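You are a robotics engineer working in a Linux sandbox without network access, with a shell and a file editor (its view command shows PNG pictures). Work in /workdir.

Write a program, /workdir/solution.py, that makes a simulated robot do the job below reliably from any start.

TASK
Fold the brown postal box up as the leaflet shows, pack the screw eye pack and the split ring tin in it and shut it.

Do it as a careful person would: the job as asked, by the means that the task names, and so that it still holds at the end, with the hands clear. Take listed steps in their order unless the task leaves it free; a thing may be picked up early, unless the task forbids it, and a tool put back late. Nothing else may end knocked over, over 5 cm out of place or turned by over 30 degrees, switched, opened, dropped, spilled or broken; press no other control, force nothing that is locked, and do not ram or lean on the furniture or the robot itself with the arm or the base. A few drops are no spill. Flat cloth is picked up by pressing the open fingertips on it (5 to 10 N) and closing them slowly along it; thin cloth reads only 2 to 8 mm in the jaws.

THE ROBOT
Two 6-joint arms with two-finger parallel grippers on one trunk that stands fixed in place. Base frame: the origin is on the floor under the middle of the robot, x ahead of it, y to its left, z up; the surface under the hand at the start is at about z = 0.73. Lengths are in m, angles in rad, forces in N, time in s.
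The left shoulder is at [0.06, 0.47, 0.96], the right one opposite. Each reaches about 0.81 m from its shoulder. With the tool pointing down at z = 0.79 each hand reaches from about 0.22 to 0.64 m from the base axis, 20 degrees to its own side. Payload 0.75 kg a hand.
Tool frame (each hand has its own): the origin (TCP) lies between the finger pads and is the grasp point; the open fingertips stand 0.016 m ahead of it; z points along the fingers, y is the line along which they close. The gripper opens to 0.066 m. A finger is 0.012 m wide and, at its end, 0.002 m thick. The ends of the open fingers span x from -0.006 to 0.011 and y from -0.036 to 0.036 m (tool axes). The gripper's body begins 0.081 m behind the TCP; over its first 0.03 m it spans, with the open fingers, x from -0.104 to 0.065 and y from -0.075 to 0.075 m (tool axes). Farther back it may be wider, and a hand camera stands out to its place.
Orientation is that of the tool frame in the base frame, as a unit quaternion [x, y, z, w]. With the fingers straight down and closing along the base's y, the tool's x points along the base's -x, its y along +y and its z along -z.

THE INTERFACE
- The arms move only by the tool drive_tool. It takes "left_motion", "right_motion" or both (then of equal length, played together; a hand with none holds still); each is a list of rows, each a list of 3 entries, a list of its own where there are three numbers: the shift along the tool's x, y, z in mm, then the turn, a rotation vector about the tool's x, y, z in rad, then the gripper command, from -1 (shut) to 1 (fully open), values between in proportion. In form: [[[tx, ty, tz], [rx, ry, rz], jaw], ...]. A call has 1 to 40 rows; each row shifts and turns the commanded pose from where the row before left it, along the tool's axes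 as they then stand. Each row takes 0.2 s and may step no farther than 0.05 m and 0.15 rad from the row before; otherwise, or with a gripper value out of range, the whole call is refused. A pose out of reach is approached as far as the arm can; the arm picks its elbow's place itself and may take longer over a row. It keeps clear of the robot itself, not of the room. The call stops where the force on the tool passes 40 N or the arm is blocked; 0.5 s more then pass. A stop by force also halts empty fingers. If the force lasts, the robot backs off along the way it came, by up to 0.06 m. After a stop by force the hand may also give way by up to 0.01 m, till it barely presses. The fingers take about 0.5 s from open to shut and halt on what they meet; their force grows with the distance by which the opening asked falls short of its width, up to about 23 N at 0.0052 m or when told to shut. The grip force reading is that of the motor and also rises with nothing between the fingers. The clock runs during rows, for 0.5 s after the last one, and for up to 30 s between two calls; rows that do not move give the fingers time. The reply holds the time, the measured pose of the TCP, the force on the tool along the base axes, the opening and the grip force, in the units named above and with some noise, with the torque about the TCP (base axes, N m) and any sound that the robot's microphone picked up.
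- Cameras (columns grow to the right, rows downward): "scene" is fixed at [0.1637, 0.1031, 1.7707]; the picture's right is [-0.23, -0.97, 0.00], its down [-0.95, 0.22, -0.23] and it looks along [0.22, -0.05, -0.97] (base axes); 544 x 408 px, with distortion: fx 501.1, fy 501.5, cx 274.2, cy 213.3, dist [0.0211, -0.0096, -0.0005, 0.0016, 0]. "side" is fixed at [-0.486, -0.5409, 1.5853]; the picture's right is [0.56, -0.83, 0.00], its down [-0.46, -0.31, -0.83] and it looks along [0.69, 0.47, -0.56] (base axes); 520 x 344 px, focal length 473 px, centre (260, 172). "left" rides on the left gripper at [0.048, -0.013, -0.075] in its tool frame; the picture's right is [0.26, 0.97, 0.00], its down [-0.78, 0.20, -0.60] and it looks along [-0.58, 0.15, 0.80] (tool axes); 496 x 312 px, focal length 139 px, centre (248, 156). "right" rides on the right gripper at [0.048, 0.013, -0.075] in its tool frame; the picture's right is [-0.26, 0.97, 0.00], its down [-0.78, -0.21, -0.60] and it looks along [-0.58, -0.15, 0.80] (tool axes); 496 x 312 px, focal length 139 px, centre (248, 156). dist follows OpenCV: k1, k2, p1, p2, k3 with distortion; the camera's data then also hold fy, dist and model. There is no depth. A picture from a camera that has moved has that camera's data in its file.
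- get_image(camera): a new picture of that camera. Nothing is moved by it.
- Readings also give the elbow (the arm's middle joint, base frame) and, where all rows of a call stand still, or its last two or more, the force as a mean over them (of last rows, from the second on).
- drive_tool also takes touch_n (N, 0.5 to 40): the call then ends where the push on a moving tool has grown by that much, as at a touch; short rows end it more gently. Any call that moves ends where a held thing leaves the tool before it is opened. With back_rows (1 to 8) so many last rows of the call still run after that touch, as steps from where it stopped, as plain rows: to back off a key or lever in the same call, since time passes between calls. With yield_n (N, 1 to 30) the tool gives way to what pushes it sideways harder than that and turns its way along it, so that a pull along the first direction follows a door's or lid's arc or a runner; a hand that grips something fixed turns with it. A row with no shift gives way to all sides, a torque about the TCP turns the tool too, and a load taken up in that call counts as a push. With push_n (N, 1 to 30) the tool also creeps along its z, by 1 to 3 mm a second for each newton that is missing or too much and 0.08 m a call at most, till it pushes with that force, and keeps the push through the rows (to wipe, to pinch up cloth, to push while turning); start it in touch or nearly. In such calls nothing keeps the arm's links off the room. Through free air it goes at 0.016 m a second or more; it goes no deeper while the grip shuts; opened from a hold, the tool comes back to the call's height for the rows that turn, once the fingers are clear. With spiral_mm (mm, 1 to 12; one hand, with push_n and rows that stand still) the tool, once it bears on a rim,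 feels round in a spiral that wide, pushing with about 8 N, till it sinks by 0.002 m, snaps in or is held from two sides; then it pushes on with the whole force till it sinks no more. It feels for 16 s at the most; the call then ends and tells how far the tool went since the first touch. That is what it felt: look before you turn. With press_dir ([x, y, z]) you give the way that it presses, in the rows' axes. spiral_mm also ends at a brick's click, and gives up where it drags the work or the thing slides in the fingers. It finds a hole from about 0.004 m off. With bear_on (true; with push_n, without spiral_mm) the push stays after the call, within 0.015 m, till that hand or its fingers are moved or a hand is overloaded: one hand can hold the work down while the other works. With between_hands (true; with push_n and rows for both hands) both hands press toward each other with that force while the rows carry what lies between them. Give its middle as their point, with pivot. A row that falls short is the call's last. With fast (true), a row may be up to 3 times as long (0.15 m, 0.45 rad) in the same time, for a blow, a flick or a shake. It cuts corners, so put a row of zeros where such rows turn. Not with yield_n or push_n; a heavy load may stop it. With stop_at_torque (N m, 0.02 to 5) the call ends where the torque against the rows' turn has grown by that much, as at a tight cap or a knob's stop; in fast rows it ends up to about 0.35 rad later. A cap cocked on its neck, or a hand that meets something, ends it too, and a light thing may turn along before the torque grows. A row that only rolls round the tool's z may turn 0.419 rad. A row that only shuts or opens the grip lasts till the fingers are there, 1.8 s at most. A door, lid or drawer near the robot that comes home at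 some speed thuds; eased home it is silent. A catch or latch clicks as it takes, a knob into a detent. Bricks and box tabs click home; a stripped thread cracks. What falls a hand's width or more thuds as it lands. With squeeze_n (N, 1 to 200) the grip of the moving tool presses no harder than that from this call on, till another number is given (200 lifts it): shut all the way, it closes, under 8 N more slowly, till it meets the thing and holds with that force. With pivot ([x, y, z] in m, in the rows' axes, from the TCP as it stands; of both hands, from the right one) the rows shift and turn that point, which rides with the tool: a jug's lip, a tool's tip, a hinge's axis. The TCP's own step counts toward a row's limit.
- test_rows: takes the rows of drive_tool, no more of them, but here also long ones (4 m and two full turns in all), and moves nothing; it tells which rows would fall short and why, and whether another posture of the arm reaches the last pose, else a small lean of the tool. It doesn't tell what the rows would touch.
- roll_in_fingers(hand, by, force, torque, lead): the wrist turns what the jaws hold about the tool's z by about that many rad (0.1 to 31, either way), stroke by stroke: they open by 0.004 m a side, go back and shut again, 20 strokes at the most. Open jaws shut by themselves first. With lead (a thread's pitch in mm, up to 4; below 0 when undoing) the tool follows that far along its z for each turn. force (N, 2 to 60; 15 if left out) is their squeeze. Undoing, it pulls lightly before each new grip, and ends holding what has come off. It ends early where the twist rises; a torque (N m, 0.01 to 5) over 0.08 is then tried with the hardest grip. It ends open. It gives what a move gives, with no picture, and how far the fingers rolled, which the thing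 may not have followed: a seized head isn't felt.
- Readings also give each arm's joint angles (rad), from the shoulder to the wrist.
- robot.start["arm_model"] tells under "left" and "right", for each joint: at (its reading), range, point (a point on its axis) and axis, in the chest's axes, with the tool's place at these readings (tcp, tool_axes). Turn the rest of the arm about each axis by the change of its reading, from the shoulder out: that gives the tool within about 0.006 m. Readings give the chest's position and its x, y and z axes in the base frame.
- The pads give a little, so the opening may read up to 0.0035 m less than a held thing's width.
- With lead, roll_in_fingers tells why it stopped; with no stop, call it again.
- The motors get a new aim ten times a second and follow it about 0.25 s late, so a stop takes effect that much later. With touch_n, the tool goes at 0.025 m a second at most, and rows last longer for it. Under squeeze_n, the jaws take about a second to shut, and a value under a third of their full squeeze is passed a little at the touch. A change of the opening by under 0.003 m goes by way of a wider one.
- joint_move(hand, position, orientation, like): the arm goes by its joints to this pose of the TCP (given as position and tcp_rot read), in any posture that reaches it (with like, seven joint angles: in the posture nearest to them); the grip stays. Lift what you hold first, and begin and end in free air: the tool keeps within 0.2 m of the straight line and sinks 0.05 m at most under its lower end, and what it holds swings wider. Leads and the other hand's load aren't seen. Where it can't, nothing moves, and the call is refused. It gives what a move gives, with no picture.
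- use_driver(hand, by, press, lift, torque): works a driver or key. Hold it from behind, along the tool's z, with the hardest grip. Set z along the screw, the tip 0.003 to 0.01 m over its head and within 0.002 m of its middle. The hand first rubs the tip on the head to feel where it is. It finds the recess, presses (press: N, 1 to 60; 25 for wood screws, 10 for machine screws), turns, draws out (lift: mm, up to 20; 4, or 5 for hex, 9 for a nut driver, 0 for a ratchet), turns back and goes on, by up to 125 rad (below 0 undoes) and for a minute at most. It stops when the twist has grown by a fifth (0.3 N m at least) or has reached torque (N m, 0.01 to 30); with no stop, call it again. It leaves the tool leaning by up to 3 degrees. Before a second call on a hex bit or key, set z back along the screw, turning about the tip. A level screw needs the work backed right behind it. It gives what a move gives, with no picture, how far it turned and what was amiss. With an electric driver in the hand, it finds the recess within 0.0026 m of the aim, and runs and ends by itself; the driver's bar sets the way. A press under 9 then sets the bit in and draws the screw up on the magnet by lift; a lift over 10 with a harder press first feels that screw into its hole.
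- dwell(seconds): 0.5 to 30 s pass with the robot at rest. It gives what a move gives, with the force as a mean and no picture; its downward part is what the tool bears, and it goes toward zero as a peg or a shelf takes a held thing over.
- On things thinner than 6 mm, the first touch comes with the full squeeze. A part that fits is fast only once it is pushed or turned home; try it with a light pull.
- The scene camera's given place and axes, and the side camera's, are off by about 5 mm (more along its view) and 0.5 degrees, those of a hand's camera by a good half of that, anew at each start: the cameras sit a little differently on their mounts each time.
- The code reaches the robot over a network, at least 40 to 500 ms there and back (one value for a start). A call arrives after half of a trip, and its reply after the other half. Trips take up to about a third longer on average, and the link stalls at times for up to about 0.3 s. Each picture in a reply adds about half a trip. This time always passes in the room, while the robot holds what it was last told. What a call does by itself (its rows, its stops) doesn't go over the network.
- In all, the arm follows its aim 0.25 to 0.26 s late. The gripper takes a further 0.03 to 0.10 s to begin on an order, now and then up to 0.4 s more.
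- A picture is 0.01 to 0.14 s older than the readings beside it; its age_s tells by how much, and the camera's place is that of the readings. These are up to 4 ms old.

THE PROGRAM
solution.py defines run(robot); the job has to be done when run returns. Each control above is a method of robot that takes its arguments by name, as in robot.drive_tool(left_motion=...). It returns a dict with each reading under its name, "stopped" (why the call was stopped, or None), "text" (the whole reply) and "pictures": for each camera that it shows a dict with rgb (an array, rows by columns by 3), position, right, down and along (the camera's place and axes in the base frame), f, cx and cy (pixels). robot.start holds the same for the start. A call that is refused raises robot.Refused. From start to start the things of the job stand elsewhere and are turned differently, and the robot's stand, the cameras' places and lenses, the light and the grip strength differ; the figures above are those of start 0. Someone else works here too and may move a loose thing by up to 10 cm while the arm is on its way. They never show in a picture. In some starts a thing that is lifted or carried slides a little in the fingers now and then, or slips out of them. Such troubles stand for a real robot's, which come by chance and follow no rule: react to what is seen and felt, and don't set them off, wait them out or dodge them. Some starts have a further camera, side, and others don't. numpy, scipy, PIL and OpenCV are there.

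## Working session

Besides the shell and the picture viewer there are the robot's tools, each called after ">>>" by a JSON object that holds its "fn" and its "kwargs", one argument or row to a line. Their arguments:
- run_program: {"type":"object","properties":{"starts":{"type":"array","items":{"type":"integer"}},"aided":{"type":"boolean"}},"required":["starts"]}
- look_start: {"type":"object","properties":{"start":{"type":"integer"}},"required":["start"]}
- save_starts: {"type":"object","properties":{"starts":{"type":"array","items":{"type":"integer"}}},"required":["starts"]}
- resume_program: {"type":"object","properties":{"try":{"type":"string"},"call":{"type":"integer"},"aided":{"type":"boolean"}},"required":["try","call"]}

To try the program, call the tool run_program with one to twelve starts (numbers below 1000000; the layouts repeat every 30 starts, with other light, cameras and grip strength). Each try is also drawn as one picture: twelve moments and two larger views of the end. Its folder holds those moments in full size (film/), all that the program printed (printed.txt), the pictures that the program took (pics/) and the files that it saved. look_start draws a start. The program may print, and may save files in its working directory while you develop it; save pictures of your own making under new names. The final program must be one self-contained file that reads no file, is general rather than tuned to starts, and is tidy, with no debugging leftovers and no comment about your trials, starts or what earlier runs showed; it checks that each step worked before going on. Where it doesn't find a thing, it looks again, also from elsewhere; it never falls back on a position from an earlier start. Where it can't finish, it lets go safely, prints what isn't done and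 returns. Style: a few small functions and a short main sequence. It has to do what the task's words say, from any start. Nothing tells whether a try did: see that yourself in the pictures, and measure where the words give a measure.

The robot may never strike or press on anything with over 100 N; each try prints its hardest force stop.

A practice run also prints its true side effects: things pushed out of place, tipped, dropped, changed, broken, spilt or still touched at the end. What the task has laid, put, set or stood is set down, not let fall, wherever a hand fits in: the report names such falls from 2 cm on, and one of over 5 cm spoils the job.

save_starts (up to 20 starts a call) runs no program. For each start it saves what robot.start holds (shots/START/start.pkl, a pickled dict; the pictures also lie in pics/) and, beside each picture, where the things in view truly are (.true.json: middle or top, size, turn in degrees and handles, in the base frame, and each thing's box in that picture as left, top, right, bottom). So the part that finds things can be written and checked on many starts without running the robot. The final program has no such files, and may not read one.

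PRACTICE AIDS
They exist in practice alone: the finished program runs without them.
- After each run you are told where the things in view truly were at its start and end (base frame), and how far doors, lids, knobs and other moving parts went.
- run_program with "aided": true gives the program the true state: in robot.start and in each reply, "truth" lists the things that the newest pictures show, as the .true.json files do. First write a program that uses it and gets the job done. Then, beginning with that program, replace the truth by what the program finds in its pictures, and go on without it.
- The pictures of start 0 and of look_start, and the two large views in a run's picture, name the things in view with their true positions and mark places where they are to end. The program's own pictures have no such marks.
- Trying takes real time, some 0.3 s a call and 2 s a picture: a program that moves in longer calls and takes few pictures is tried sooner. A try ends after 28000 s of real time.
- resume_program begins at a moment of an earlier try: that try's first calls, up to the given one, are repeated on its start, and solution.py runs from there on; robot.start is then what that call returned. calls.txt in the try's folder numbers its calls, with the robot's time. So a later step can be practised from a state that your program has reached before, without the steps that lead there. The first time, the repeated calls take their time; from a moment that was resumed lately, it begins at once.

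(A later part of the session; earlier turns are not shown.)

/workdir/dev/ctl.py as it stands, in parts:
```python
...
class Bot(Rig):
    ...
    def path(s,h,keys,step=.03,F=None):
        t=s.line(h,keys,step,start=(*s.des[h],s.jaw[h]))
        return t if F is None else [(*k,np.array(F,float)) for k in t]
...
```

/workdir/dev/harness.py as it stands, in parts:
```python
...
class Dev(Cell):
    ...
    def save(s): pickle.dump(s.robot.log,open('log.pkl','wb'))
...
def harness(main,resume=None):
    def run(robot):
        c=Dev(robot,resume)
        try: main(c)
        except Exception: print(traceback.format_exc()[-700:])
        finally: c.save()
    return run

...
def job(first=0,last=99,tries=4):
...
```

```bash
cd /workdir; cat src/d_setup.py; cat src/c_motion.py
```

```text
# ------------------------------------------------------------------------------ getting ready

# From the blank's middle: ahead, toward the hand's own side, height; the tool's lean; its roll.
SURVEY = [((0, 120, 170), (0, -0.2), 0.2), ((20, 100, 90), (-0.05, -0.7), 1.2),
          ((-20, 20, 90), (0.6, -0.05), -0.2), ((0, 200, 80), (-0.3, -0.1), -0.9),
          ((-50, 200, 90), (0, 0.1), 1.3)]


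def survey_key(cell, arm, shift, lean, roll):
    frame, origin = box_frame(cell.state)
    p = origin + 50 * frame[:, 1] + np.multiply(shift, [1, arm.side, 1])
    p[0] = np.clip(p[0], 300, 420)
    R = axes([lean[0], lean[1] * arm.side, -1], rot(-arm.side * roll * Z) @ Y)
    while np.linalg.norm(p - HAND * R[:, 2] - shoulder(arm.side)) > 570:
        p += 10 * unit((shoulder(arm.side) - p) * [1, 1, 0])
    return free_key(p, R)


def rough_offsets(view, state):
    """Bring a hand's first picture near enough to the blank for its edges to be matched."""
    for joint in (4, 3, 5, 0) * 2:
        choose([view], state, [{view.name: state[view.name] + step * np.eye(12)[joint]}
                               for step in np.linspace(-0.08, 0.08, 11) / (3 if joint == 0 else 1)])


def sight_blank(cell):
    """Find the blank by the scene camera or, failing that, by the hands' too; returns the pictures."""
    views = [cell.view("scene")]
    for lookout in LOOKOUTS:
        cell.state.update(new_state())
        if find_blank(views, cell.state) >= 60:
            return views
        look_from(cell, lookout)
        views = cell.views()
    raise Failed("the flat box is not in sight")


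def calibrate(cell):
    """Find the blank, and learn the errors of the arms and cameras from pictures of it."""
    state, views = cell.state, sight_blank(cell)
    finders, zero = (card_edges, finger_edges), new_state()
    for arm in cell.arms:
        seen = []
        for station in SURVEY:
            cell.move({arm: [survey_key(cell, arm, *station)] * 2})
            seen.append(cell.view(arm.name))
            if len(seen) == 1:
                rough_offsets(seen[0], state)
            fit(seen, state, {arm.name: ARM_SPREAD}, {arm.name: zero[arm.name]}, (12, 6, 3), finders)
        cell.move({arm: [rest_key(arm)]})
        views += seen
    spreads = {"left": ARM_SPREAD, "right": ARM_SPREAD, "scene": SCENE_SPREAD}
    agreeing = fit(views, state, {**spreads, "place": [30, 30, 3]}, {name: zero[name] for name in spreads},
                   (4, 3, 2, 2), finders)
    measured = state["place"]
    cell.table_edge = find_table_edge(cell.look()[0], state)
    if agreeing < 1000 or np.linalg.norm((state["place"] - measured) * [1, 1, 3]) > 8:
        raise Failed("the pictures of the flat box do not agree")


# ------------------------------------------------------------------------------------ moving
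# A Key is where a tool is meant to be, with its jaw command and the force that it is to exert.
# It is reached along a straight line in steps of `step` mm a row, or by the joints if that is None.
# A Stance is a way to hold the tool in the box frame; `finger` picks the fingertip that is steered
# (0 for the point between them).

Key = namedtuple("Key", "p R jaw force step")
Stance = namedtuple("Stance", "along across jaw finger")
STROKE = 66.0
SEEN = 110  # edge points that must agree for the box to count as found
LOOKOUTS = [(290, 350, 930), (380, 230, 960), (400, 500, 920)]


class Stopped(Failed):
    """A move was cut short."""


def jaw_for(width):
    return min(2 * width / STROKE - 1, 1)


class Arm:
    def __init__(self, name, state):
        self.name, self.side, self.state = name, SIDE[name], state
        self.joints = self.width = self.told = self.aim = None

    def read(self, reply):
        self.joints = np.delete(reply[f"{self.name}_joint angles"], 2)
        self.width = 1000 * reply[f"{self.name}_grip_width"]

    def offsets(self):
        return self.state[self.name][:6]

    def pose(self):
        return forward(self.side, self.joints + self.offsets())

    def neutral_command(self):
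        """The commanded pose under which the arm rests where it is, pressing on nothing."""
        return forward(self.side, self.joints - np.mean(friction_band(self.side, self.joints), 0))

    def restart(self, told, jaw):
        """Go on from where the arm is, which was commanded to the pose `told`."""
        self.told, self.aim = told, Key(*self.pose(), jaw, np.zeros(3), None)

    def waypoints(self, keys):
        """A key for each row on the way through these keys."""
        rows = []
        for last, key in zip([self.aim] + keys, keys):
            turn, (start, goal) = rotvec(last.R.T @ key.R), (inverse(self.side, *k[:2]) for k in (last, key))
            needs = [1, np.linalg.norm(key.p - last.p) / (key.step or 40), np.linalg.norm(turn) / 0.12,
                     np.linalg.norm(key.force - last.force) / 5, abs(key.jaw - last.jaw) * 1.5,
                     0 if key.step else abs(goal - start).max() / 0.16]
            for t in np.linspace(0, 1, int(np.ceil(max(needs))) + 1)[1:]:
                straight = last.p + t * (key.p - last.p), last.R @ rot(t * turn)
                pose = straight if key.step else forward(self.side, start + t * (goal - start))
                rows.append(Key(*pose, last.jaw + t * (key.jaw - last.jaw),
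                                last.force + t * (key.force - last.force), key.step))
        return rows

    def commands(self, waypoints):
        """The poses to command, allowing for the readings' errors, joint friction and softness."""
        lag = self.joints - inverse(self.side, *self.told)
        last, poses = inverse(self.side, *self.aim[:2]), []
        for key in waypoints:
            q = inverse(self.side, key.p, key.R)
            yielded, (rising, falling) = give(self.side, q, key.force), friction_band(self.side, q)
            moving = abs(q - last) > 8e-4
            urge, last = np.where(moving, q - last, yielded), np.where(moving, q, last)
            lag = np.where(urge > 8e-4, rising, np.where(urge < -8e-4, falling, np.clip(lag, rising, falling)))
            poses.append((*forward(self.side, q - self.offsets() - lag + yielded), key.jaw))
        return poses


def relative_rows(start, poses, splits):
    """drive_tool rows from the pose `start` through these poses, each step cut into equal parts."""
    rows = []
    for (p0, R0, *_), (p1, R1, jaw), parts in zip([start] + poses, poses, splits):
        turn = rotvec(R0.T @ R1) / parts
        rows += [[((R0 @ rot(i * turn)).T @ (p1 - p0) / parts).tolist(), turn.tolist(), float(np.clip(jaw, -1, 1))]
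                 for i in range(parts)]
    return rows


def parts_needed(start, poses):
    return [int(max(np.linalg.norm(p1 - p0) / 48, np.linalg.norm(rotvec(R0.T @ R1)) / 0.145)) + 1
            for (p0, R0, *_), (p1, R1, _) in zip([start] + poses, poses)]


class Cell:
    """The robot with what is known of its arms, its cameras and the box."""

    def __init__(self, robot):
        self.robot, self.state = robot, new_state()
        self.arms = [Arm(name, self.state) for name in SIDE]
        self.sounds, self.table_edge = "", 0
        self.read(robot.start)
        for arm in self.arms:
            arm.restart(arm.neutral_command(), 1)
        self.gains = {name: white_balance(make_view(name, picture, self.joints_of(name)))
                      for name, picture in robot.start["pictures"].items() if name in self.state}

    @property
    def front(self):
        """The arm on the side of the box's front wall."""
        return self.arms[self.state["mirror"] < 0]

    @property
    def back(self):
        """The arm on the side of the lid."""
        return self.arms[self.state["mirror"] > 0]

    def read(self, reply):
        self.sounds += reply.get("heard") or ""
        for arm in self.arms:
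            arm.read(reply)

    def jump(self, arm, p, R):
        """Move by the robot's own joint move, after which the commanded pose is known exactly."""
        like = inverse(arm.side, p, R)
        self.read(self.robot.joint_move(
            hand=arm.name, position=(p / 1000).tolist(), like=np.insert(like, 2, 0).tolist(),
            orientation=Rotation.from_matrix(R).as_quat().tolist()))
        arm.restart((p, R), arm.aim.jaw)

    def move(self, plans, **options):
        """Take each arm through its keys; the arms move together."""
        tracks = {arm: arm.waypoints(keys) for arm, keys in plans.items()}
        done, length = 0, max(map(len, tracks.values()))
        while done < length:
            done += self.drive({arm: (track + track[-1:] * length)[done:length] for arm, track in tracks.items()},
                               options)

    def drive(self, tracks, options):
        """Send as many waypoints as one call takes; returns how many were passed."""
        poses = {arm: arm.commands(track) for arm, track in tracks.items()}
        splits = np.max([parts_needed(arm.told, track) for arm, track in poses.items()], 0)
        count = np.searchsorted(np.cumsum(splits), 40, "right")
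        reply = self.robot.drive_tool(**options, **{
            f"{arm.name}_motion": relative_rows(arm.told, track, splits[:count]) for arm, track in poses.items()})
        self.read(reply)
        if reply["stopped"]:
            self.take_stop(reply["stopped"], tracks)
            row = re.search(r"row (\d+)", reply["stopped"])
            count = max(1, np.searchsorted(np.cumsum(splits), int(row[1]) if row else 40))
        for arm, track in tracks.items():
            arm.aim = track[count - 1]
            if not reply["stopped"]:
                arm.told = poses[arm][count - 1][:2]
        return count

    def take_stop(self, reason, moving):
        """A stop slackens both arms. One for losing touch with a held thing is no reason to give up."""
        pressing = {arm: [arm.aim] for arm in self.arms if arm not in moving and arm.aim.force.any()}
        for arm in self.arms:
            arm.restart(arm.neutral_command(), min(arm.aim.jaw, jaw_for(arm.width)))
        if "held thing" not in reason:
            raise Stopped(reason)
        if pressing:
            self.move(pressing)

    def wait(self, seconds):
        self.read(self.robot.dwell(seconds=seconds))

    def finger_offset(self, finger, width):
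        return TIP + self.state["mirror"] * finger * (width / 2 + 1) * Y

    def key(self, stance, tip, step=None, force=(0, 0, 0)):
        """The key that puts the stance's fingertip at this point of the box frame."""
        frame, origin = box_frame(self.state)
        R = axes(frame @ stance.along, self.state["mirror"] * frame @ stance.across)
        offset = self.finger_offset(stance.finger, STROKE * (stance.jaw + 1) / 2)
        return Key(origin + frame @ tip - R @ offset, R, stance.jaw, frame @ force, step)

    def tip(self, arm, finger=0):
        """Where a fingertip is in the box frame."""
        (frame, origin), (p, R) = box_frame(self.state), arm.pose()
        return (p + R @ self.finger_offset(finger, arm.width) - origin) @ frame

    def joints_of(self, name):
        return next((arm.joints for arm in self.arms if arm.name == name), None)

    def view(self, name):
        picture = self.robot.get_image(camera=name)["pictures"][name]
        return make_view(name, picture, self.joints_of(name), self.gains[name])

    def views(self):
        """New pictures of the scene camera and of the hands that are not pressing on the card."""
        return [self.view("scene")] + [self.view(arm.name) for arm in self.arms if not arm.aim.force.any()]

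    def look(self, *creases):
        """Find the box and the angles of these creases in new pictures, which are returned."""
        views = self.views()
        if observe(views, self.state, creases) < SEEN:
            search_round(views, self.state)
            if observe(views, self.state, creases) < SEEN:
                raise Failed("the box is not in sight")
        return views


def free_key(p, R, jaw=1, step=None):
    return Key(np.array(p, float), R, jaw, np.zeros(3), step)


def rest_key(arm):
    return free_key([315, 320 * arm.side, 930], axes([0.22, -0.35 * arm.side, -1], Y))


def shifted(cell, key, shift, step=None):
    """A key moved in the box frame, and exerting no force."""
    return key._replace(p=key.p + box_frame(cell.state)[0] @ shift, step=step, force=np.zeros(3))


def check_reached(arm, otherwise):
    if np.linalg.norm(arm.pose()[0] - arm.aim.p) > 15:
        raise Failed(otherwise)


def lift_off(cell, arm):
    """Take the force off, ease the fingers off what is between them and raise the hand straight up."""
    free, rise = shifted(cell, arm.aim, 0 * Z), TABLE + 140 - arm.aim.p[2]
    if arm.width > 3:
        free = free._replace(jaw=jaw_for(arm.width + 8))
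    if rise > 15:
        cell.move({arm: [free, shifted(cell, free, 12 * Z, 6), shifted(cell, free, rise * Z, 30)]})


def retire(cell):
    """Move the hands out of the way; one that holds the card down is the last to let go."""
    for arm in sorted(cell.arms, key=lambda arm: np.linalg.norm(arm.aim.force)):
        lift_off(cell, arm)
    for arm in (cell.back, cell.front):
        if np.linalg.norm(arm.aim.p - rest_key(arm).p) > 15:
            cell.move({arm: [rest_key(arm)]})
            cell.jump(arm, *arm.told)


def look_from(cell, lookout):
    """Take the hands, and so their cameras, to this point and to its mirror image."""
    cell.move({arm: [free_key(np.multiply(lookout, [1, arm.side, 1]), axes(-Z, Y))] for arm in cell.arms})


def inspect(cell, *creases):
    """Find the box and these creases with the hands at rest or, failing that, from the lookouts."""
    for lookout in LOOKOUTS:
        with suppress(Failed):
            return cell.look(*creases)
        look_from(cell, lookout)
    return cell.look(*creases)
```

```bash
cd /workdir; cat dev/harness.py; cat tmp/sides.py | head -60; ls runs/087_start159/pics | tail -30; cat runs/087_start159/printed.txt; python3 - <<'E'
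from PIL import Image
import glob
def sheet(folder,out,n=4):
    fs=sorted(glob.glob(folder+'/pics/*_scene.png'))[-n:]
    rows=[]
    W=544+496*2
    im=Image.new('RGB',(W,408*n))
    for i,f in enumerate(fs):
        k=int(f.split('/')[-1][:3])
        im.paste(Image.open(f),(0,408*i))
        im.paste(Image.open(f'{folder}/pics/{k+1:03d}_left.png'),(544,408*i))
        im.paste(Image.open(f'{folder}/pics/{k+2:03d}_right.png'),(544+496,408*i))
    im.save(out)
sheet('runs/087_start155','tmp/s155.png')
sheet('runs/087_start159','tmp/s159.png')
E
```

```text
import sys,os,pickle,copy,re,traceback; sys.path.insert(0,'/workdir/dev')
import sol
from sol import *
np.set_printoptions(precision=1,suppress=True,linewidth=200)
def short(n):
    n=n.replace('brown postal box ','').replace('brown postal ','').replace('right ','near ').replace('left ','far ').replace('lid wing','wing').replace('lid flap','flap')
    return n
def log(*a):
    if Dev.dry: print(*a)
    else:
        with open('log.txt','a') as f: print(*a,file=f)
def abbr(n): return ''.join(w[0] for w in n.split()) if ' ' in n and 'wing' not in n else n.replace(' ','')
class Proxy:
    def __init__(s,robot): s._r=robot;s.start=robot.start;s.Refused=robot.Refused;s.calls=0;s.truth={};s.log=[];s.last=None;s.take(robot.start);s.cell=None;s.note=None
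    def take(s,r):
        for t in r.get('truth',[]): s.truth[short(t['name'])]=t
        if 'left_force' in r: s.last=r
    def __getattr__(s,name):
        f=getattr(s._r,name)
        def call(**k):
            r=f(**k);s.calls+=1;s.take(r)
            e=dict(kind=name,args=k,r=r,call=s.calls)
            if name=='get_image' and s.cell: e.update(state=copy.deepcopy(s.cell.state),joints={a.name:a.joints for a in s.cell.arms},creases=s.note,pressing=[a.name for a in s.cell.arms if a.aim and a.aim.force.any()]);s.note=None
            s.log.append(e)
            bad=[l for l in r['text'].split('\n') if re.search('reach|ound|heard|short|click|thud',l)]
            if r.get('stopped') or bad: log('  !',s.calls,r.get('stopped'),bad)
            return r
        return call
class Dev(Cell):
    dry=False
    def __init__(s,robot,resume=None):
        px=Proxy(robot);Cell.__init__(s,px);s.marks={}
        if resume:
            st=pickle.load(open(f'/workdir/runs/{resume[0]}/marks.pkl','rb'))[resume[1]]
            px.calls,tr,px.last=st.pop('_px');px.truth={**tr,**px.truth};s.__dict__.update(st)
        px.cell=s
        if s.dry: robot.attach(s)
    def mark(s,name):
        d={k:v for k,v in s.__dict__.items() if k not in('robot','marks')}
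        d['_px']=(s.robot.calls,s.robot.truth,{k:v for k,v in s.robot.last.items() if k!='pictures'})
        s.marks[name]=copy.deepcopy(d);pickle.dump(s.marks,open('marks.pkl','wb'));log('MARK',name,'call',s.robot.calls,'t',round(s.robot.last['time']))
    def save(s): pickle.dump(s.robot.log,open('log.pkl','wb'))
    def force(s,arm): return np.array(s.robot.last[arm.name+'_force'])@box_frame(s.state)[0]
    def tplace(s):
        b=s.robot.truth['box'];return np.r_[np.array(b['centre'][:2])*1000,b['yaw']]
    def tangles(s):
        A={n:t['now'] for n,t in s.robot.truth.items() if 'now' in t}
        if s.state['mirror']<0: A={n.replace('near','@').replace('far','near').replace('@','far'):v for n,v in A.items()}
        return A
    def err(s):
        d=s.tplace()-s.state['place'];d[2]=(d[2]+180)%360-180;d[:2]=np.r_[d[:2],0]@box_frame(s.state)[0][:,:2];return d
    def look(s,*cr):
        s.robot.note=cr
        try: V=Cell.look(s,*cr)
        except Failed: log('  look FAILED',s.robot.calls);raise
        if not s.dry and 'box' in s.robot.truth:
            A=s.tangles();old=getattr(s,'shown',{});s.shown=A
            log('  look',s.robot.calls,s.state['place'].round(),'off',s.err(),' '.join(f"{abbr(n)}={A.get(n,-99):.0f}"+(f"/{s.state[n]:.0f}" if n in cr else '') for n in PANELS if n in cr or abs(A.get(n,0)-old.get(n,0))>2),*(['TILT',s.robot.truth['box']['tilt']] if s.robot.truth['box']['tilt']>1 else []))
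        return V
    def show(s,tag='',cams=None,sync=False):
        if s.dry: return
        for c in cams if cams is not None else ('scene','left','right') if sync else ('scene',): s.view(c)
        A=s.tangles()
        print(tag,' '.join(f"{''.join(w[0] for w in n.split()) if ' ' in n and 'wing' not in n else n.replace(' ','')}={v:.0f}" for n,v in sorted(A.items()) if abs(v)>.6),'| off',s.err(),'tilt',s.robot.truth['box']['tilt'])
        if sync: s.state.update(A)
def harness(main,resume=None):
    def run(robot):
        c=Dev(robot,resume)
        try: main(c)
        except Exception: print(traceback.format_exc()[-700:])
        finally: c.save()
    return run

_pick,_locate=sol.pick,sol.locate
def titem(c,item):
    t=c.robot.truth.get(item.name);return np.r_[np.array(t['centre'])*1000-[0,0,730],t['yaw'],t['tilt']] if t else None
def locate(c,item):
    p=_locate(c,item);log('  locate',c.robot.calls,item.name,p,titem(c,item));return p
def pick(c,item,place):
    r=_pick(c,item,place);log('  pick',c.robot.calls,'w',round(r[0].width,1),'tip',r[0].pose()[0]+r[0].pose()[1]@TIP-[0,0,730],titem(c,item));return r
sol.locate,sol.pick=locate,pick
def job(first=0,last=99,tries=4):
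    def main(c):
        for i,step in enumerate(sol.STEPS):
            if not first<=i<=last: continue
            for t in range(tries):
                log(f'[{i}]',step.name);tr=sol.attempt(c,step)
                if tr is None: break
                log('  TROUBLE',tr)
            else: print('failed at',i,tr);return
            c.mark(i+1)
        if not c.dry and 'box' in c.robot.truth: log('END',' '.join(f'{abbr(n)}={v:.0f}' for n,v in sorted(c.tangles().items())))
        print('done')
    return main

def gains_of(folder):
    """white balance of an old run, from its start pictures"""
    import json
    from PIL import Image
    G={}
    for cam in('scene','left','right'):
        pic=json.load(open(f'{folder}/pics/000_{cam}.json'));pic['rgb']=np.array(Image.open(f'{folder}/pics/000_{cam}.png').convert('RGB'))
        G[cam]=white_balance(make_view('scene',pic))
    return G
import sys,pickle,glob,re,copy,os; sys.path.insert(0,'/workdir/dev')
from harness import *
def samples(run):
    L=pickle.load(open(f'{run}/log.pkl','rb'));G=gains_of(run) if os.path.exists(run+'/pics/000_left.json') else None
    out=[]
    for i,e in enumerate(L):
        if e['kind']=='get_image' and e.get('creases') and any('ear' in n for n in e['creases']):
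            es=L[i:i+3]
            T={short(t['name']):t for x in es for t in x['r'].get('truth',[])}
            A={n:t['now'] for n,t in T.items() if 'now' in t}
            if e['state']['mirror']<0: A={n.replace('near','@').replace('far','near').replace('@','far'):v for n,v in A.items()}
            V=[make_view(x['args']['camera'],x['r']['pictures'][x['args']['camera']],x['joints'].get(x['args']['camera']),G[x['args']['camera']]) for x in es if x['kind']=='get_image']
            st=copy.deepcopy(e['state']);observe(V,st,e['creases'])
            out.append((run,e['call'],V,st,A))
    return out
if __name__=='__main__':
    S=[]
    for run in sorted(glob.glob('runs/070_*')+glob.glob('runs/071_*')+glob.glob('runs/073_*')):
        try: S+=samples(run)
        except Exception as x: print(run,x)
    pickle.dump(S,open('/tmp/sides.pkl','wb'));print(len(S))
526_scene.json
526_scene.png
527_left.json
527_left.png
528_right.json
528_right.png
550_scene.json
550_scene.png
551_left.json
551_left.png
552_right.json
552_right.png
568_scene.json
568_scene.png
569_left.json
569_left.png
570_right.json
570_right.png
586_scene.json
586_scene.png
587_left.json
587_left.png
588_right.json
588_right.png
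604_scene.json
604_scene.png
605_left.json
605_left.png
606_right.json
606_right.png
Trying to shut the lid: the flap stands at 65 degrees.
Trying to shut the lid: the flap stands at 59 degrees.
Trying to shut the lid: the flap stands at 55 degrees.
The box is folded up, packed and shut.
```

View /workdir/tmp/s155.png

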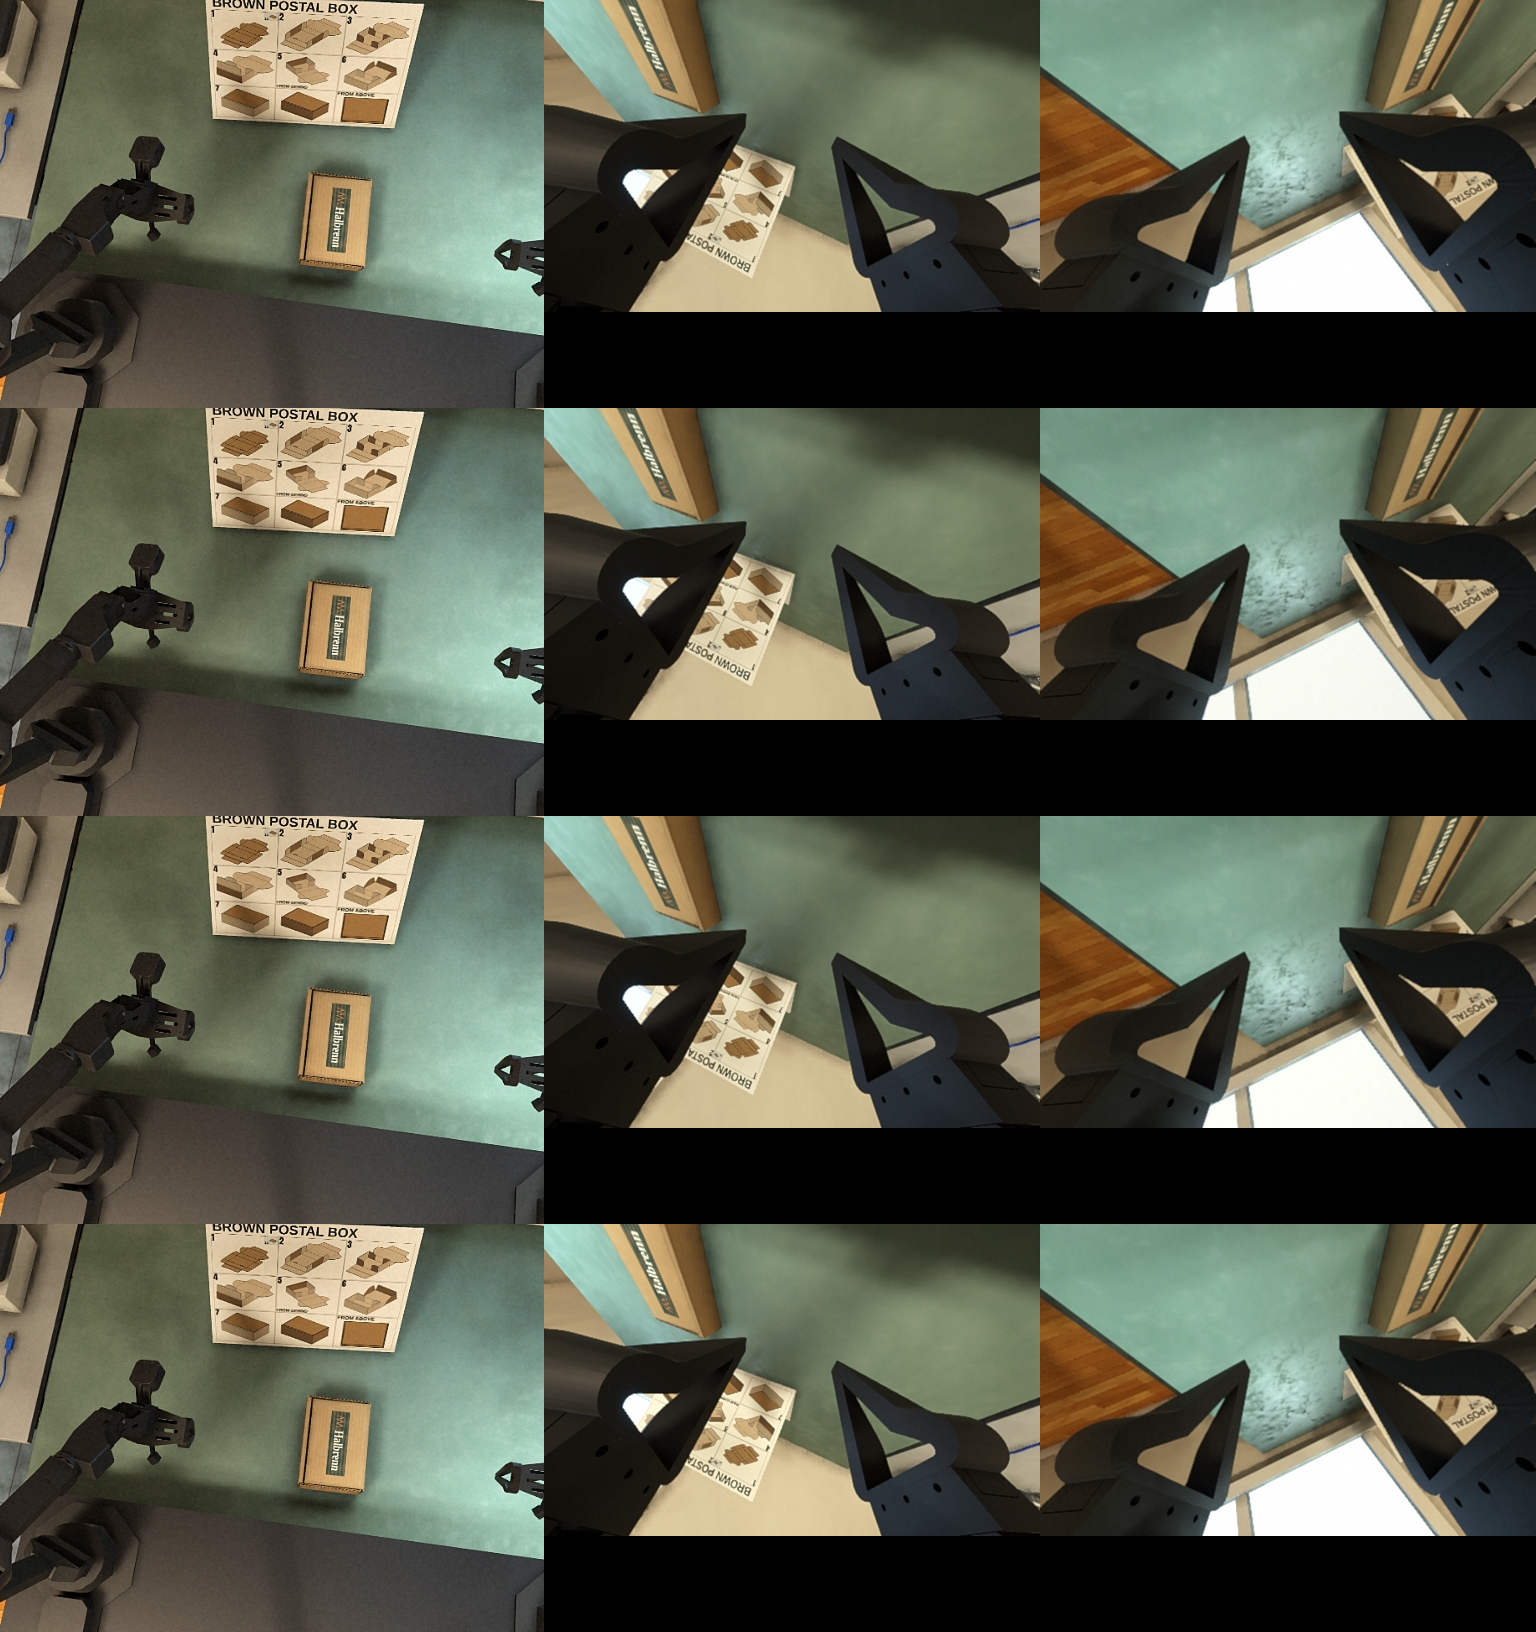

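View /workdir/tmp/s159.png

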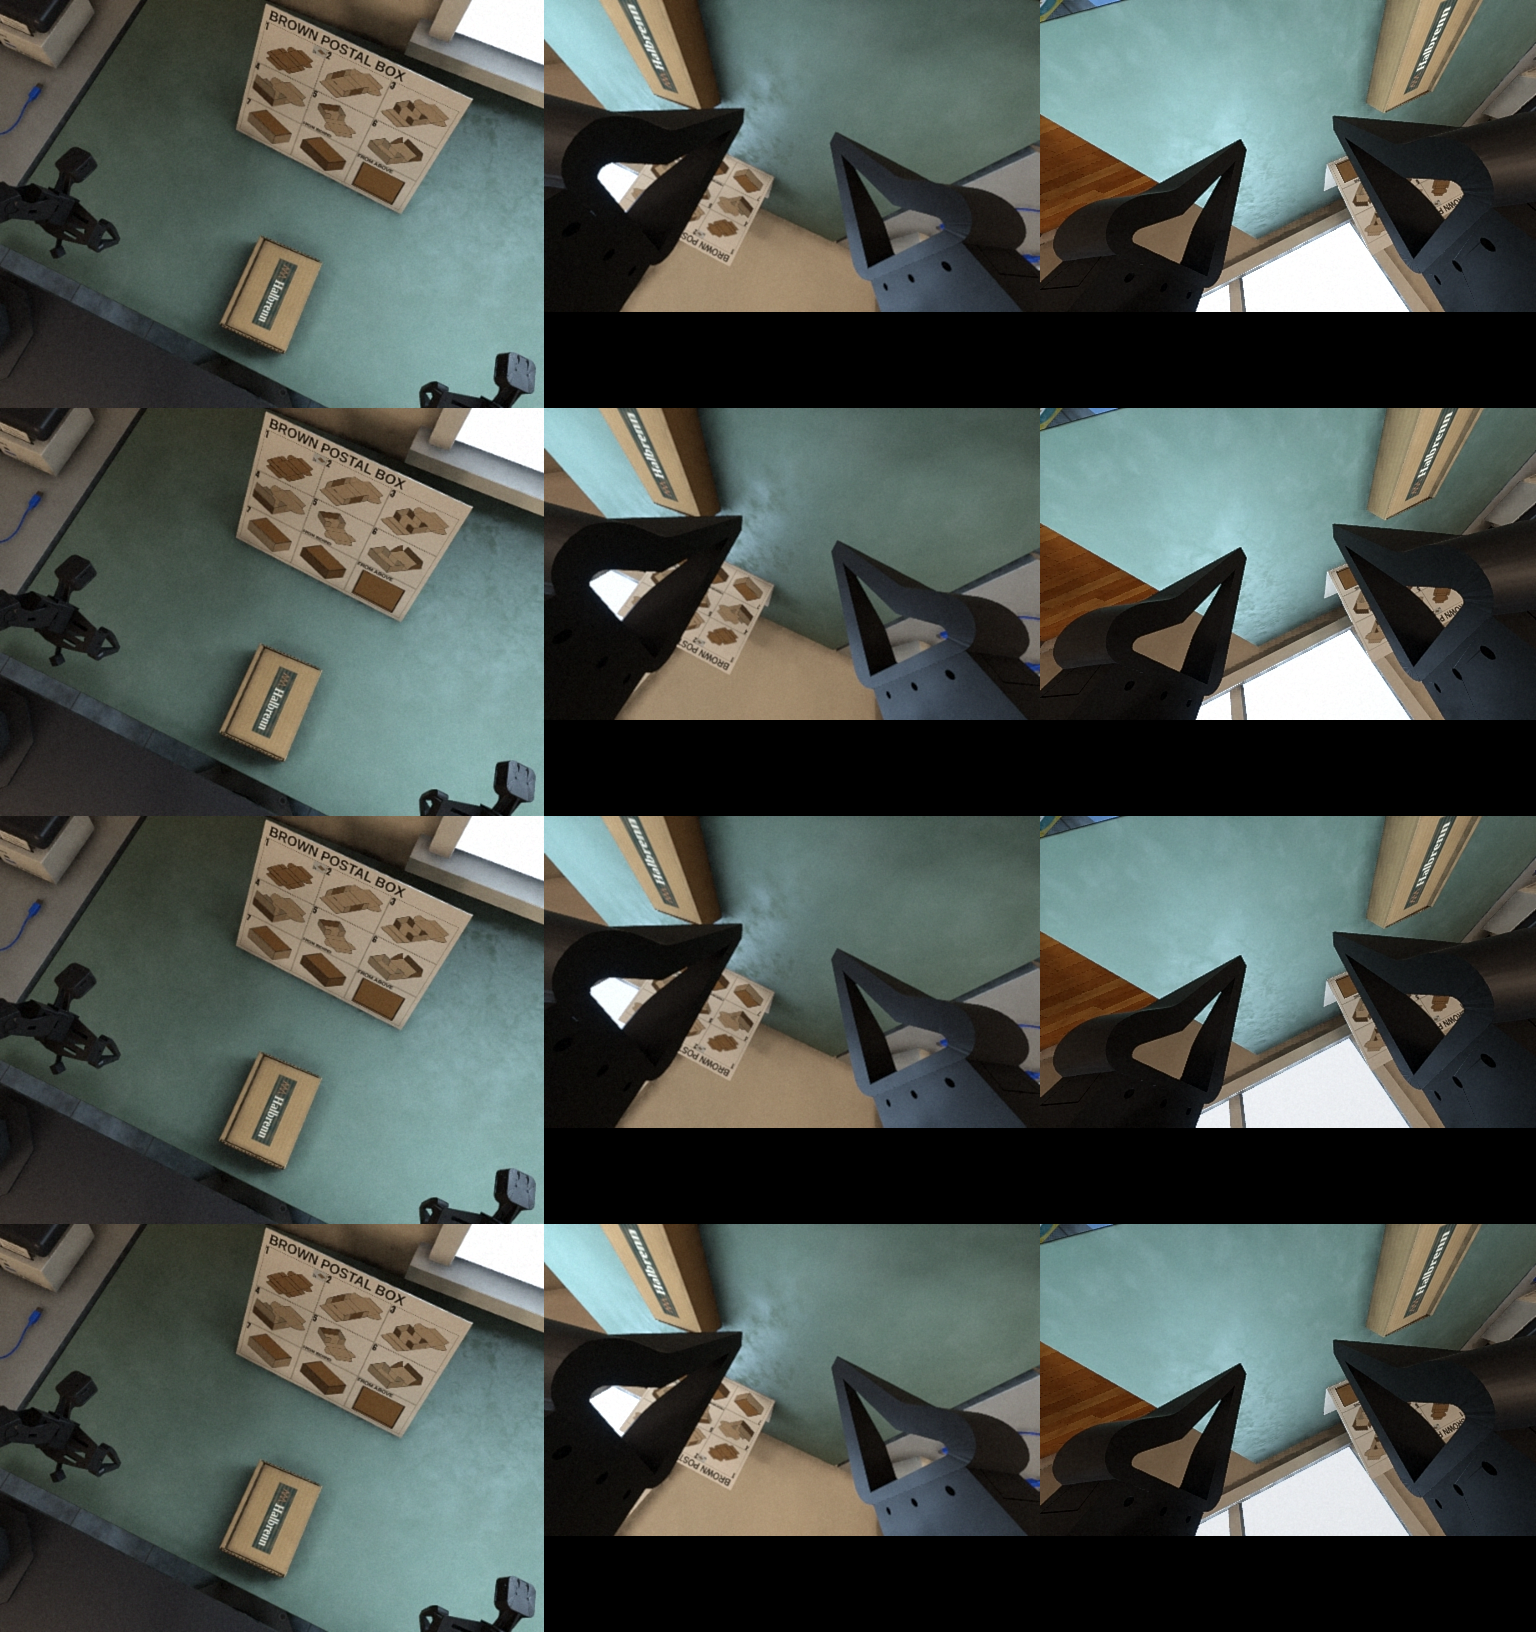

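```bash
cd /workdir; cat runs/087_start155/pics/577_left.json; echo; cat runs/087_start155/pics/576_scene.json; echo; tail -12 runs/087_start155/calls.txt | cut -c1-300; ls runs | tail -50; for d in runs/*/; do [ -f $d/log.pkl ] && echo -n "$(basename $d) "; done
```

```text
{"position": [0.253, 0.3321, 0.9916], "right": [-0.2136, 0.887, -0.4096], "down": [0.6331, 0.4449, 0.6335], "along": [0.744, -0.124, -0.6565], "f": 138.7, "cx": 248.0, "cy": 156.0, "age_s": 0.045}
{"position": [0.1007, 0.1066, 1.9622], "right": [0.1384, -0.9904, 0.0], "down": [-0.965, -0.1348, -0.225], "along": [0.2228, 0.0311, -0.9744], "f": 563.9, "cx": 274.2, "cy": 213.3, "fy": 564.3, "dist": [0.0211, -0.0096, -0.0005, 0.0016, 0], "model": "radial", "age_s": 0.032}
532 1084.0 s drive_tool
533 1085.3 s drive_tool
534 1090.9 s dwell
535 1094.7 s drive_tool
536 1096.1 s drive_tool
537 1097.9 s drive_tool
538 1098.7 s joint_move
539 1101.9 s drive_tool
540 1102.7 s joint_move
541 1102.7 s get_image
542 1102.9 s get_image
543 1103.0 s get_image
071_start101
071_start104
071_start107
071_start108
071_start110
071_start112
071_start113
071_start114
071_start116
071_start93
071_start95
071_start98
072_start120
072_start124
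072_start125
072_start126
072_start127
072_start138
072_start141
072_start145
072_start146
072_start147
072_start148
072_start149
073_start125
074_start125
075_start125
076_start125
077_start125
078_start125
079_start125
080_start125
081_start125
082_start125
083_start125
084_start125
085_start125
086_start125
087_start150
087_start151
087_start152
087_start153
087_start155
087_start157
087_start159
087_start161
087_start163
087_start164
087_start166
087_start178
004_start0 004_start17 005_start21 005_start26 006_start21 007_start21 008_start21 009_start21 010_start21 011_start21 012_start21 013_start21 014_start21 015_start21 016_start21 017_start21 018_start21 019_start21 020_start21 021_start21 023_start14 023_start21 024_start21 025_start21 026_start21 027_start21 028_start21 029_start21 030_start21 031_start21 032_start21 033_start21 034_start21 035_start21 036_start21 037_start21 038_start21 039_start21 040_start21 041_start21 042_start21 043_start21 044_start21 045_start21 046_start21 047_start0 047_start14 047_start17 047_start21 048_start0 048_start14 048_start17 048_start21 049_start0 050_start0 051_start0 052_start0 053_start0 054_start0 055_start0 056_start0 057_start0 058_start11 058_start21 058_start25 058_start28 058_start3 058_start8 059_start3 060_start3 061_start3 062_start25 063_start25 064_start25 065_start30 065_start31 065_start32 065_start34 065_start35 065_start36 065_start37 065_start39 065_start40 065_start41 065_start44 065_start58 066_start31 067_start31 068_start31 070_start61 070_start62 070_start64 070_start67 070_start69 070_start70 070_start72 070_start73 070_start75 070_start76 070_start79 070_start88 071_start101 071_start104 071_start107 071_start108 071_start110 071_start112 071_start113 071_start114 071_start116 071_start93 071_start95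 071_start98 073_start125 074_start125 077_start125 079_start125 080_start125 081_start125 082_start125 083_start125 084_start125 085_start125 086_start125 
```

```bash
cd /workdir; cat dev/solution_harness.py; cat dev/build.sh; cat > solution.py <<'E'
import sys; sys.path.insert(0,'/workdir/dev')
from harness import *
run=harness(job(0,99,2))
E
cmp dev/sol.py dev/sol_087.py && echo solsame
```

```text
import sys; sys.path.insert(0,'/workdir/dev')
from harness import *
run=harness(job())
#!/bin/bash
cd /workdir; cat src/[a-z]_*.py > dev/sol.py
solsame
```

>>> {"fn": "run_program", "kwargs": {
  "starts": [155,159],
  "aided": true
}}

```text
start 155: the program ran to its end; ended at 1050 s after 534 calls; force stops 0; side effects: none; picture: runs/088_start155/film.png
truly, at the start (base frame, m): brown postal box middle [0.357, 0.07, 0.731], turned 168.0 degrees; screw eye pack middle [0.509, 0.51, 0.738], turned 95.0 degrees; brown postal box inside top [0.357, 0.068, 0.733], turned 168.0 degrees; split ring tin middle [0.529, -0.199, 0.738], turned -164.0 degrees; brown postal box inner wall middle [0.39, 0.228, 0.731], turned to -0.0 degrees (shut 90.0, open 0.0); brown postal box wall top middle [0.383, 0.196, 0.731], turned to -0.0 degrees (shut 90.0, open 0.0); brown postal box front wall middle [0.377, 0.164, 0.731], turned to -0.0 degrees (shut 90.0, open 0.0); brown postal box right front ear middle [0.253, 0.186, 0.731], turned to -0.0 degrees (shut 90.0, open 0.0); brown postal box left front ear middle [0.499, 0.135, 0.731], turned to -0.0 degrees (shut 90.0, open 0.0); brown postal box right side middle [0.234, 0.095, 0.731], turned to -0.0 degrees (shut 90.0, open 0.0); brown postal box left side middle [0.481, 0.044, 0.731], turned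 to -0.0 degrees (shut 90.0, open 0.0); postal box leaflet middle [0.686, 0.106, 0.863], turned -85.0 degrees; brown postal box back wall middle [0.338, -0.025, 0.731], turned to -0.0 degrees (shut 90.0, open 0.0); brown postal box right back ear middle [0.215, 0.005, 0.731], turned to 0.0 degrees (shut 90.0, open 0.0); brown postal box left back ear middle [0.462, -0.047, 0.731], turned to 0.0 degrees (shut 90.0, open 0.0)
truly, at the end (base frame, m): brown postal box middle [0.365, 0.004, 0.731], turned -180.0 degrees; screw eye pack middle [0.397, 0.001, 0.741], turned 90.0 degrees; brown postal box inside top [0.365, 0.002, 0.733], turned -180.0 degrees; split ring tin middle [0.331, -0.003, 0.741], turned -103.0 degrees; brown postal box wall top middle [0.364, 0.067, 0.791], turned to 89.8 degrees (shut 90.0, open 0.0); brown postal box right front ear middle [0.297, 0.067, 0.761], turned to 89.6 degrees (shut 90.0, open 0.0); brown postal box front wall middle [0.364, 0.071, 0.761], turned to 89.5 degrees (shut 90.0, open 0.0); brown postal box inner wall middle [0.364, 0.063, 0.761], turned to 89.5 degrees (shut 90.0, open 0.0); brown postal box back wall middle [0.365, -0.064, 0.761], turned to 88.0 degrees (shut 90.0, open 0.0); brown postal box lid flap middle [0.364, 0.059, 0.759], turned to 84.8 degrees (shut 90.0, open 0.0); brown postal box left front ear middle [0.431, 0.068, 0.761], turned to 89.6 degrees (shut 90.0, open 0.0); brown postal box left back ear middle [0.432, -0.059, 0.761], turned to 89.5 degrees (shut 90.0, open 0.0); brown postal box lid middle [0.365, -0.003, 0.787], turned to 95.0 degrees (shut 90.0, open 0.0); brown postal box right side middle [0.268, 0.003, 0.761], turned to 90.1 degrees (shut 90.0, open 0.0); brown postal box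 right lid wing middle [0.274, -0.002, 0.765], turned to 92.9 degrees (shut 90.0, open 0.0); brown postal box left lid wing middle [0.454, -0.001, 0.765], turned to 96.1 degrees (shut 90.0, open 0.0)
truly, parts that move: brown postal box inner wall turns from 90 (shut) to 0 (open) degrees: -0 at the start, -0 to 103.5 on the way, 89.5 at the end; brown postal box wall top turns from 90 (shut) to 0 (open) degrees: -0 at the start, -0.1 to 97.5 on the way, 89.8 at the end; brown postal box front wall turns from 90 (shut) to 0 (open) degrees: -0 at the start, -0 to 90.4 on the way, 89.5 at the end; brown postal box right front ear turns from 90 (shut) to 0 (open) degrees: -0 at the start, -69.3 to 155.5 on the way, 89.6 at the end; brown postal box left front ear turns from 90 (shut) to 0 (open) degrees: -0 at the start, -68 to 153.5 on the way, 89.6 at the end; brown postal box right side turns from 90 (shut) to 0 (open) degrees: -0 at the start, -0 to 158.6 on the way, 90.1 at the end; brown postal box left side turns from 90 (shut) to 0 (open) degrees: -0 at the start, -0 to 158.6 on the way, 90 at the end; brown postal box back wall turns from 90 (shut) to 0 (open) degrees: -0 at the start, -0.3 to 90.5 on the way, 88 at the end
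failed at 15 the lid stands at 80 degrees, the flap stands at -58 degrees

start 159: the program ran to its end; ended at 1009 s after 519 calls; force stops 0; side effects: none; picture: runs/088_start159/film.png
truly, at the start (base frame, m): brown postal box middle [0.456, 0.118, 0.731], turned 165.0 degrees; screw eye pack middle [0.575, 0.368, 0.738], turned 87.0 degrees; brown postal box inside top [0.455, 0.117, 0.733], turned 165.0 degrees; split ring tin middle [0.418, -0.326, 0.738], turned 156.0 degrees; brown postal box inner wall middle [0.497, 0.274, 0.731], turned to 0.0 degrees (shut 90.0, open 0.0); brown postal box wall top middle [0.489, 0.243, 0.731], turned to 0.0 degrees (shut 90.0, open 0.0); brown postal box front wall middle [0.48, 0.211, 0.731], turned to -0.0 degrees (shut 90.0, open 0.0); brown postal box right front ear middle [0.358, 0.24, 0.731], turned to -0.0 degrees (shut 90.0, open 0.0); brown postal box right lid wing middle [0.297, -0.036, 0.731], turned to 0.0 degrees (shut 90.0, open 0.0); brown postal box right side middle [0.334, 0.151, 0.731], turned to -0.0 degrees (shut 90.0, open 0.0); brown postal box left front ear middle [0.601, 0.175, 0.731], turned to -0.0 degrees (shut 90.0, open 0.0); brown postal box right back ear middle [0.31, 0.061, 0.731], turned to 0.0 degrees (shut 90.0, open 0.0); brown postal box lid middle [0.407, -0.063, 0.731], turned to -0.0 degrees (shut 90.0, open 0.0); brown postal box lid flap middle [0.385, -0.146, 0.731], turned to -0.0 degrees (shut 90.0, open 0.0); brown postal box left side middle [0.577, 0.086, 0.731], turned to -0.0 degrees (shut 90.0, open 0.0); brown postal box back wall middle [0.431, 0.025, 0.731], turned to -0.0 degrees (shut 90.0, open 0.0)
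truly, at the end (base frame, m): brown postal box middle [0.367, 0.006, 0.731], turned -179.0 degrees; screw eye pack middle [0.399, 0.002, 0.741], turned 91.0 degrees; brown postal box inside top [0.367, 0.005, 0.733], turned -179.0 degrees; split ring tin middle [0.331, -0.001, 0.741], turned -134.0 degrees; brown postal box wall top middle [0.366, 0.07, 0.791], turned to 90.0 degrees (shut 90.0, open 0.0); brown postal box front wall middle [0.366, 0.073, 0.761], turned to 89.5 degrees (shut 90.0, open 0.0); brown postal box right front ear middle [0.299, 0.069, 0.761], turned to 89.6 degrees (shut 90.0, open 0.0); brown postal box inner wall middle [0.366, 0.066, 0.761], turned to 89.3 degrees (shut 90.0, open 0.0); brown postal box lid flap middle [0.366, 0.061, 0.759], turned to 85.0 degrees (shut 90.0, open 0.0); brown postal box right back ear middle [0.301, -0.058, 0.761], turned to 89.5 degrees (shut 90.0, open 0.0); brown postal box back wall middle [0.368, -0.061, 0.761], turned to 88.0 degrees (shut 90.0, open 0.0); brown postal box left front ear middle [0.434, 0.071, 0.761], turned to 89.6 degrees (shut 90.0, open 0.0); brown postal box left back ear middle [0.435, -0.056, 0.761], turned to 89.5 degrees (shut 90.0, open 0.0); brown postal box lid middle [0.367, -0.001, 0.787], turned to 94.8 degrees (shut 90.0, open 0.0); brown postal box right side middle [0.271, 0.005, 0.761], turned to 89.8 degrees (shut 90.0, open 0.0); brown postal box right lid wing middle [0.277, 0.0, 0.766], turned to 94.2 degrees (shut 90.0, open 0.0)
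truly, parts that move: brown postal box inner wall turns from 90 (shut) to 0 (open) degrees: 0 at the start, 0 to 103.4 on the way, 89.3 at the end; brown postal box wall top turns from 90 (shut) to 0 (open) degrees: 0 at the start, -0.1 to 97.2 on the way, 90 at the end; brown postal box front wall turns from 90 (shut) to 0 (open) degrees: -0 at the start, -0 to 90 on the way, 89.5 at the end; brown postal box right front ear turns from 90 (shut) to 0 (open) degrees: -0 at the start, -65.3 to 154.9 on the way, 89.6 at the end; brown postal box right lid wing turns from 90 (shut) to 0 (open) degrees: 0 at the start, 0 to 166.3 on the way, 94.2 at the end; brown postal box right side turns from 90 (shut) to 0 (open) degrees: -0 at the start, -0 to 157.4 on the way, 89.8 at the end; brown postal box left front ear turns from 90 (shut) to 0 (open) degrees: -0 at the start, -30.8 to 152.6 on the way, 89.6 at the end; brown postal box right back ear turns from 90 (shut) to 0 (open) degrees: 0 at the start, -65.3 to 155.8 on the way, 89.5 at the end
done
```

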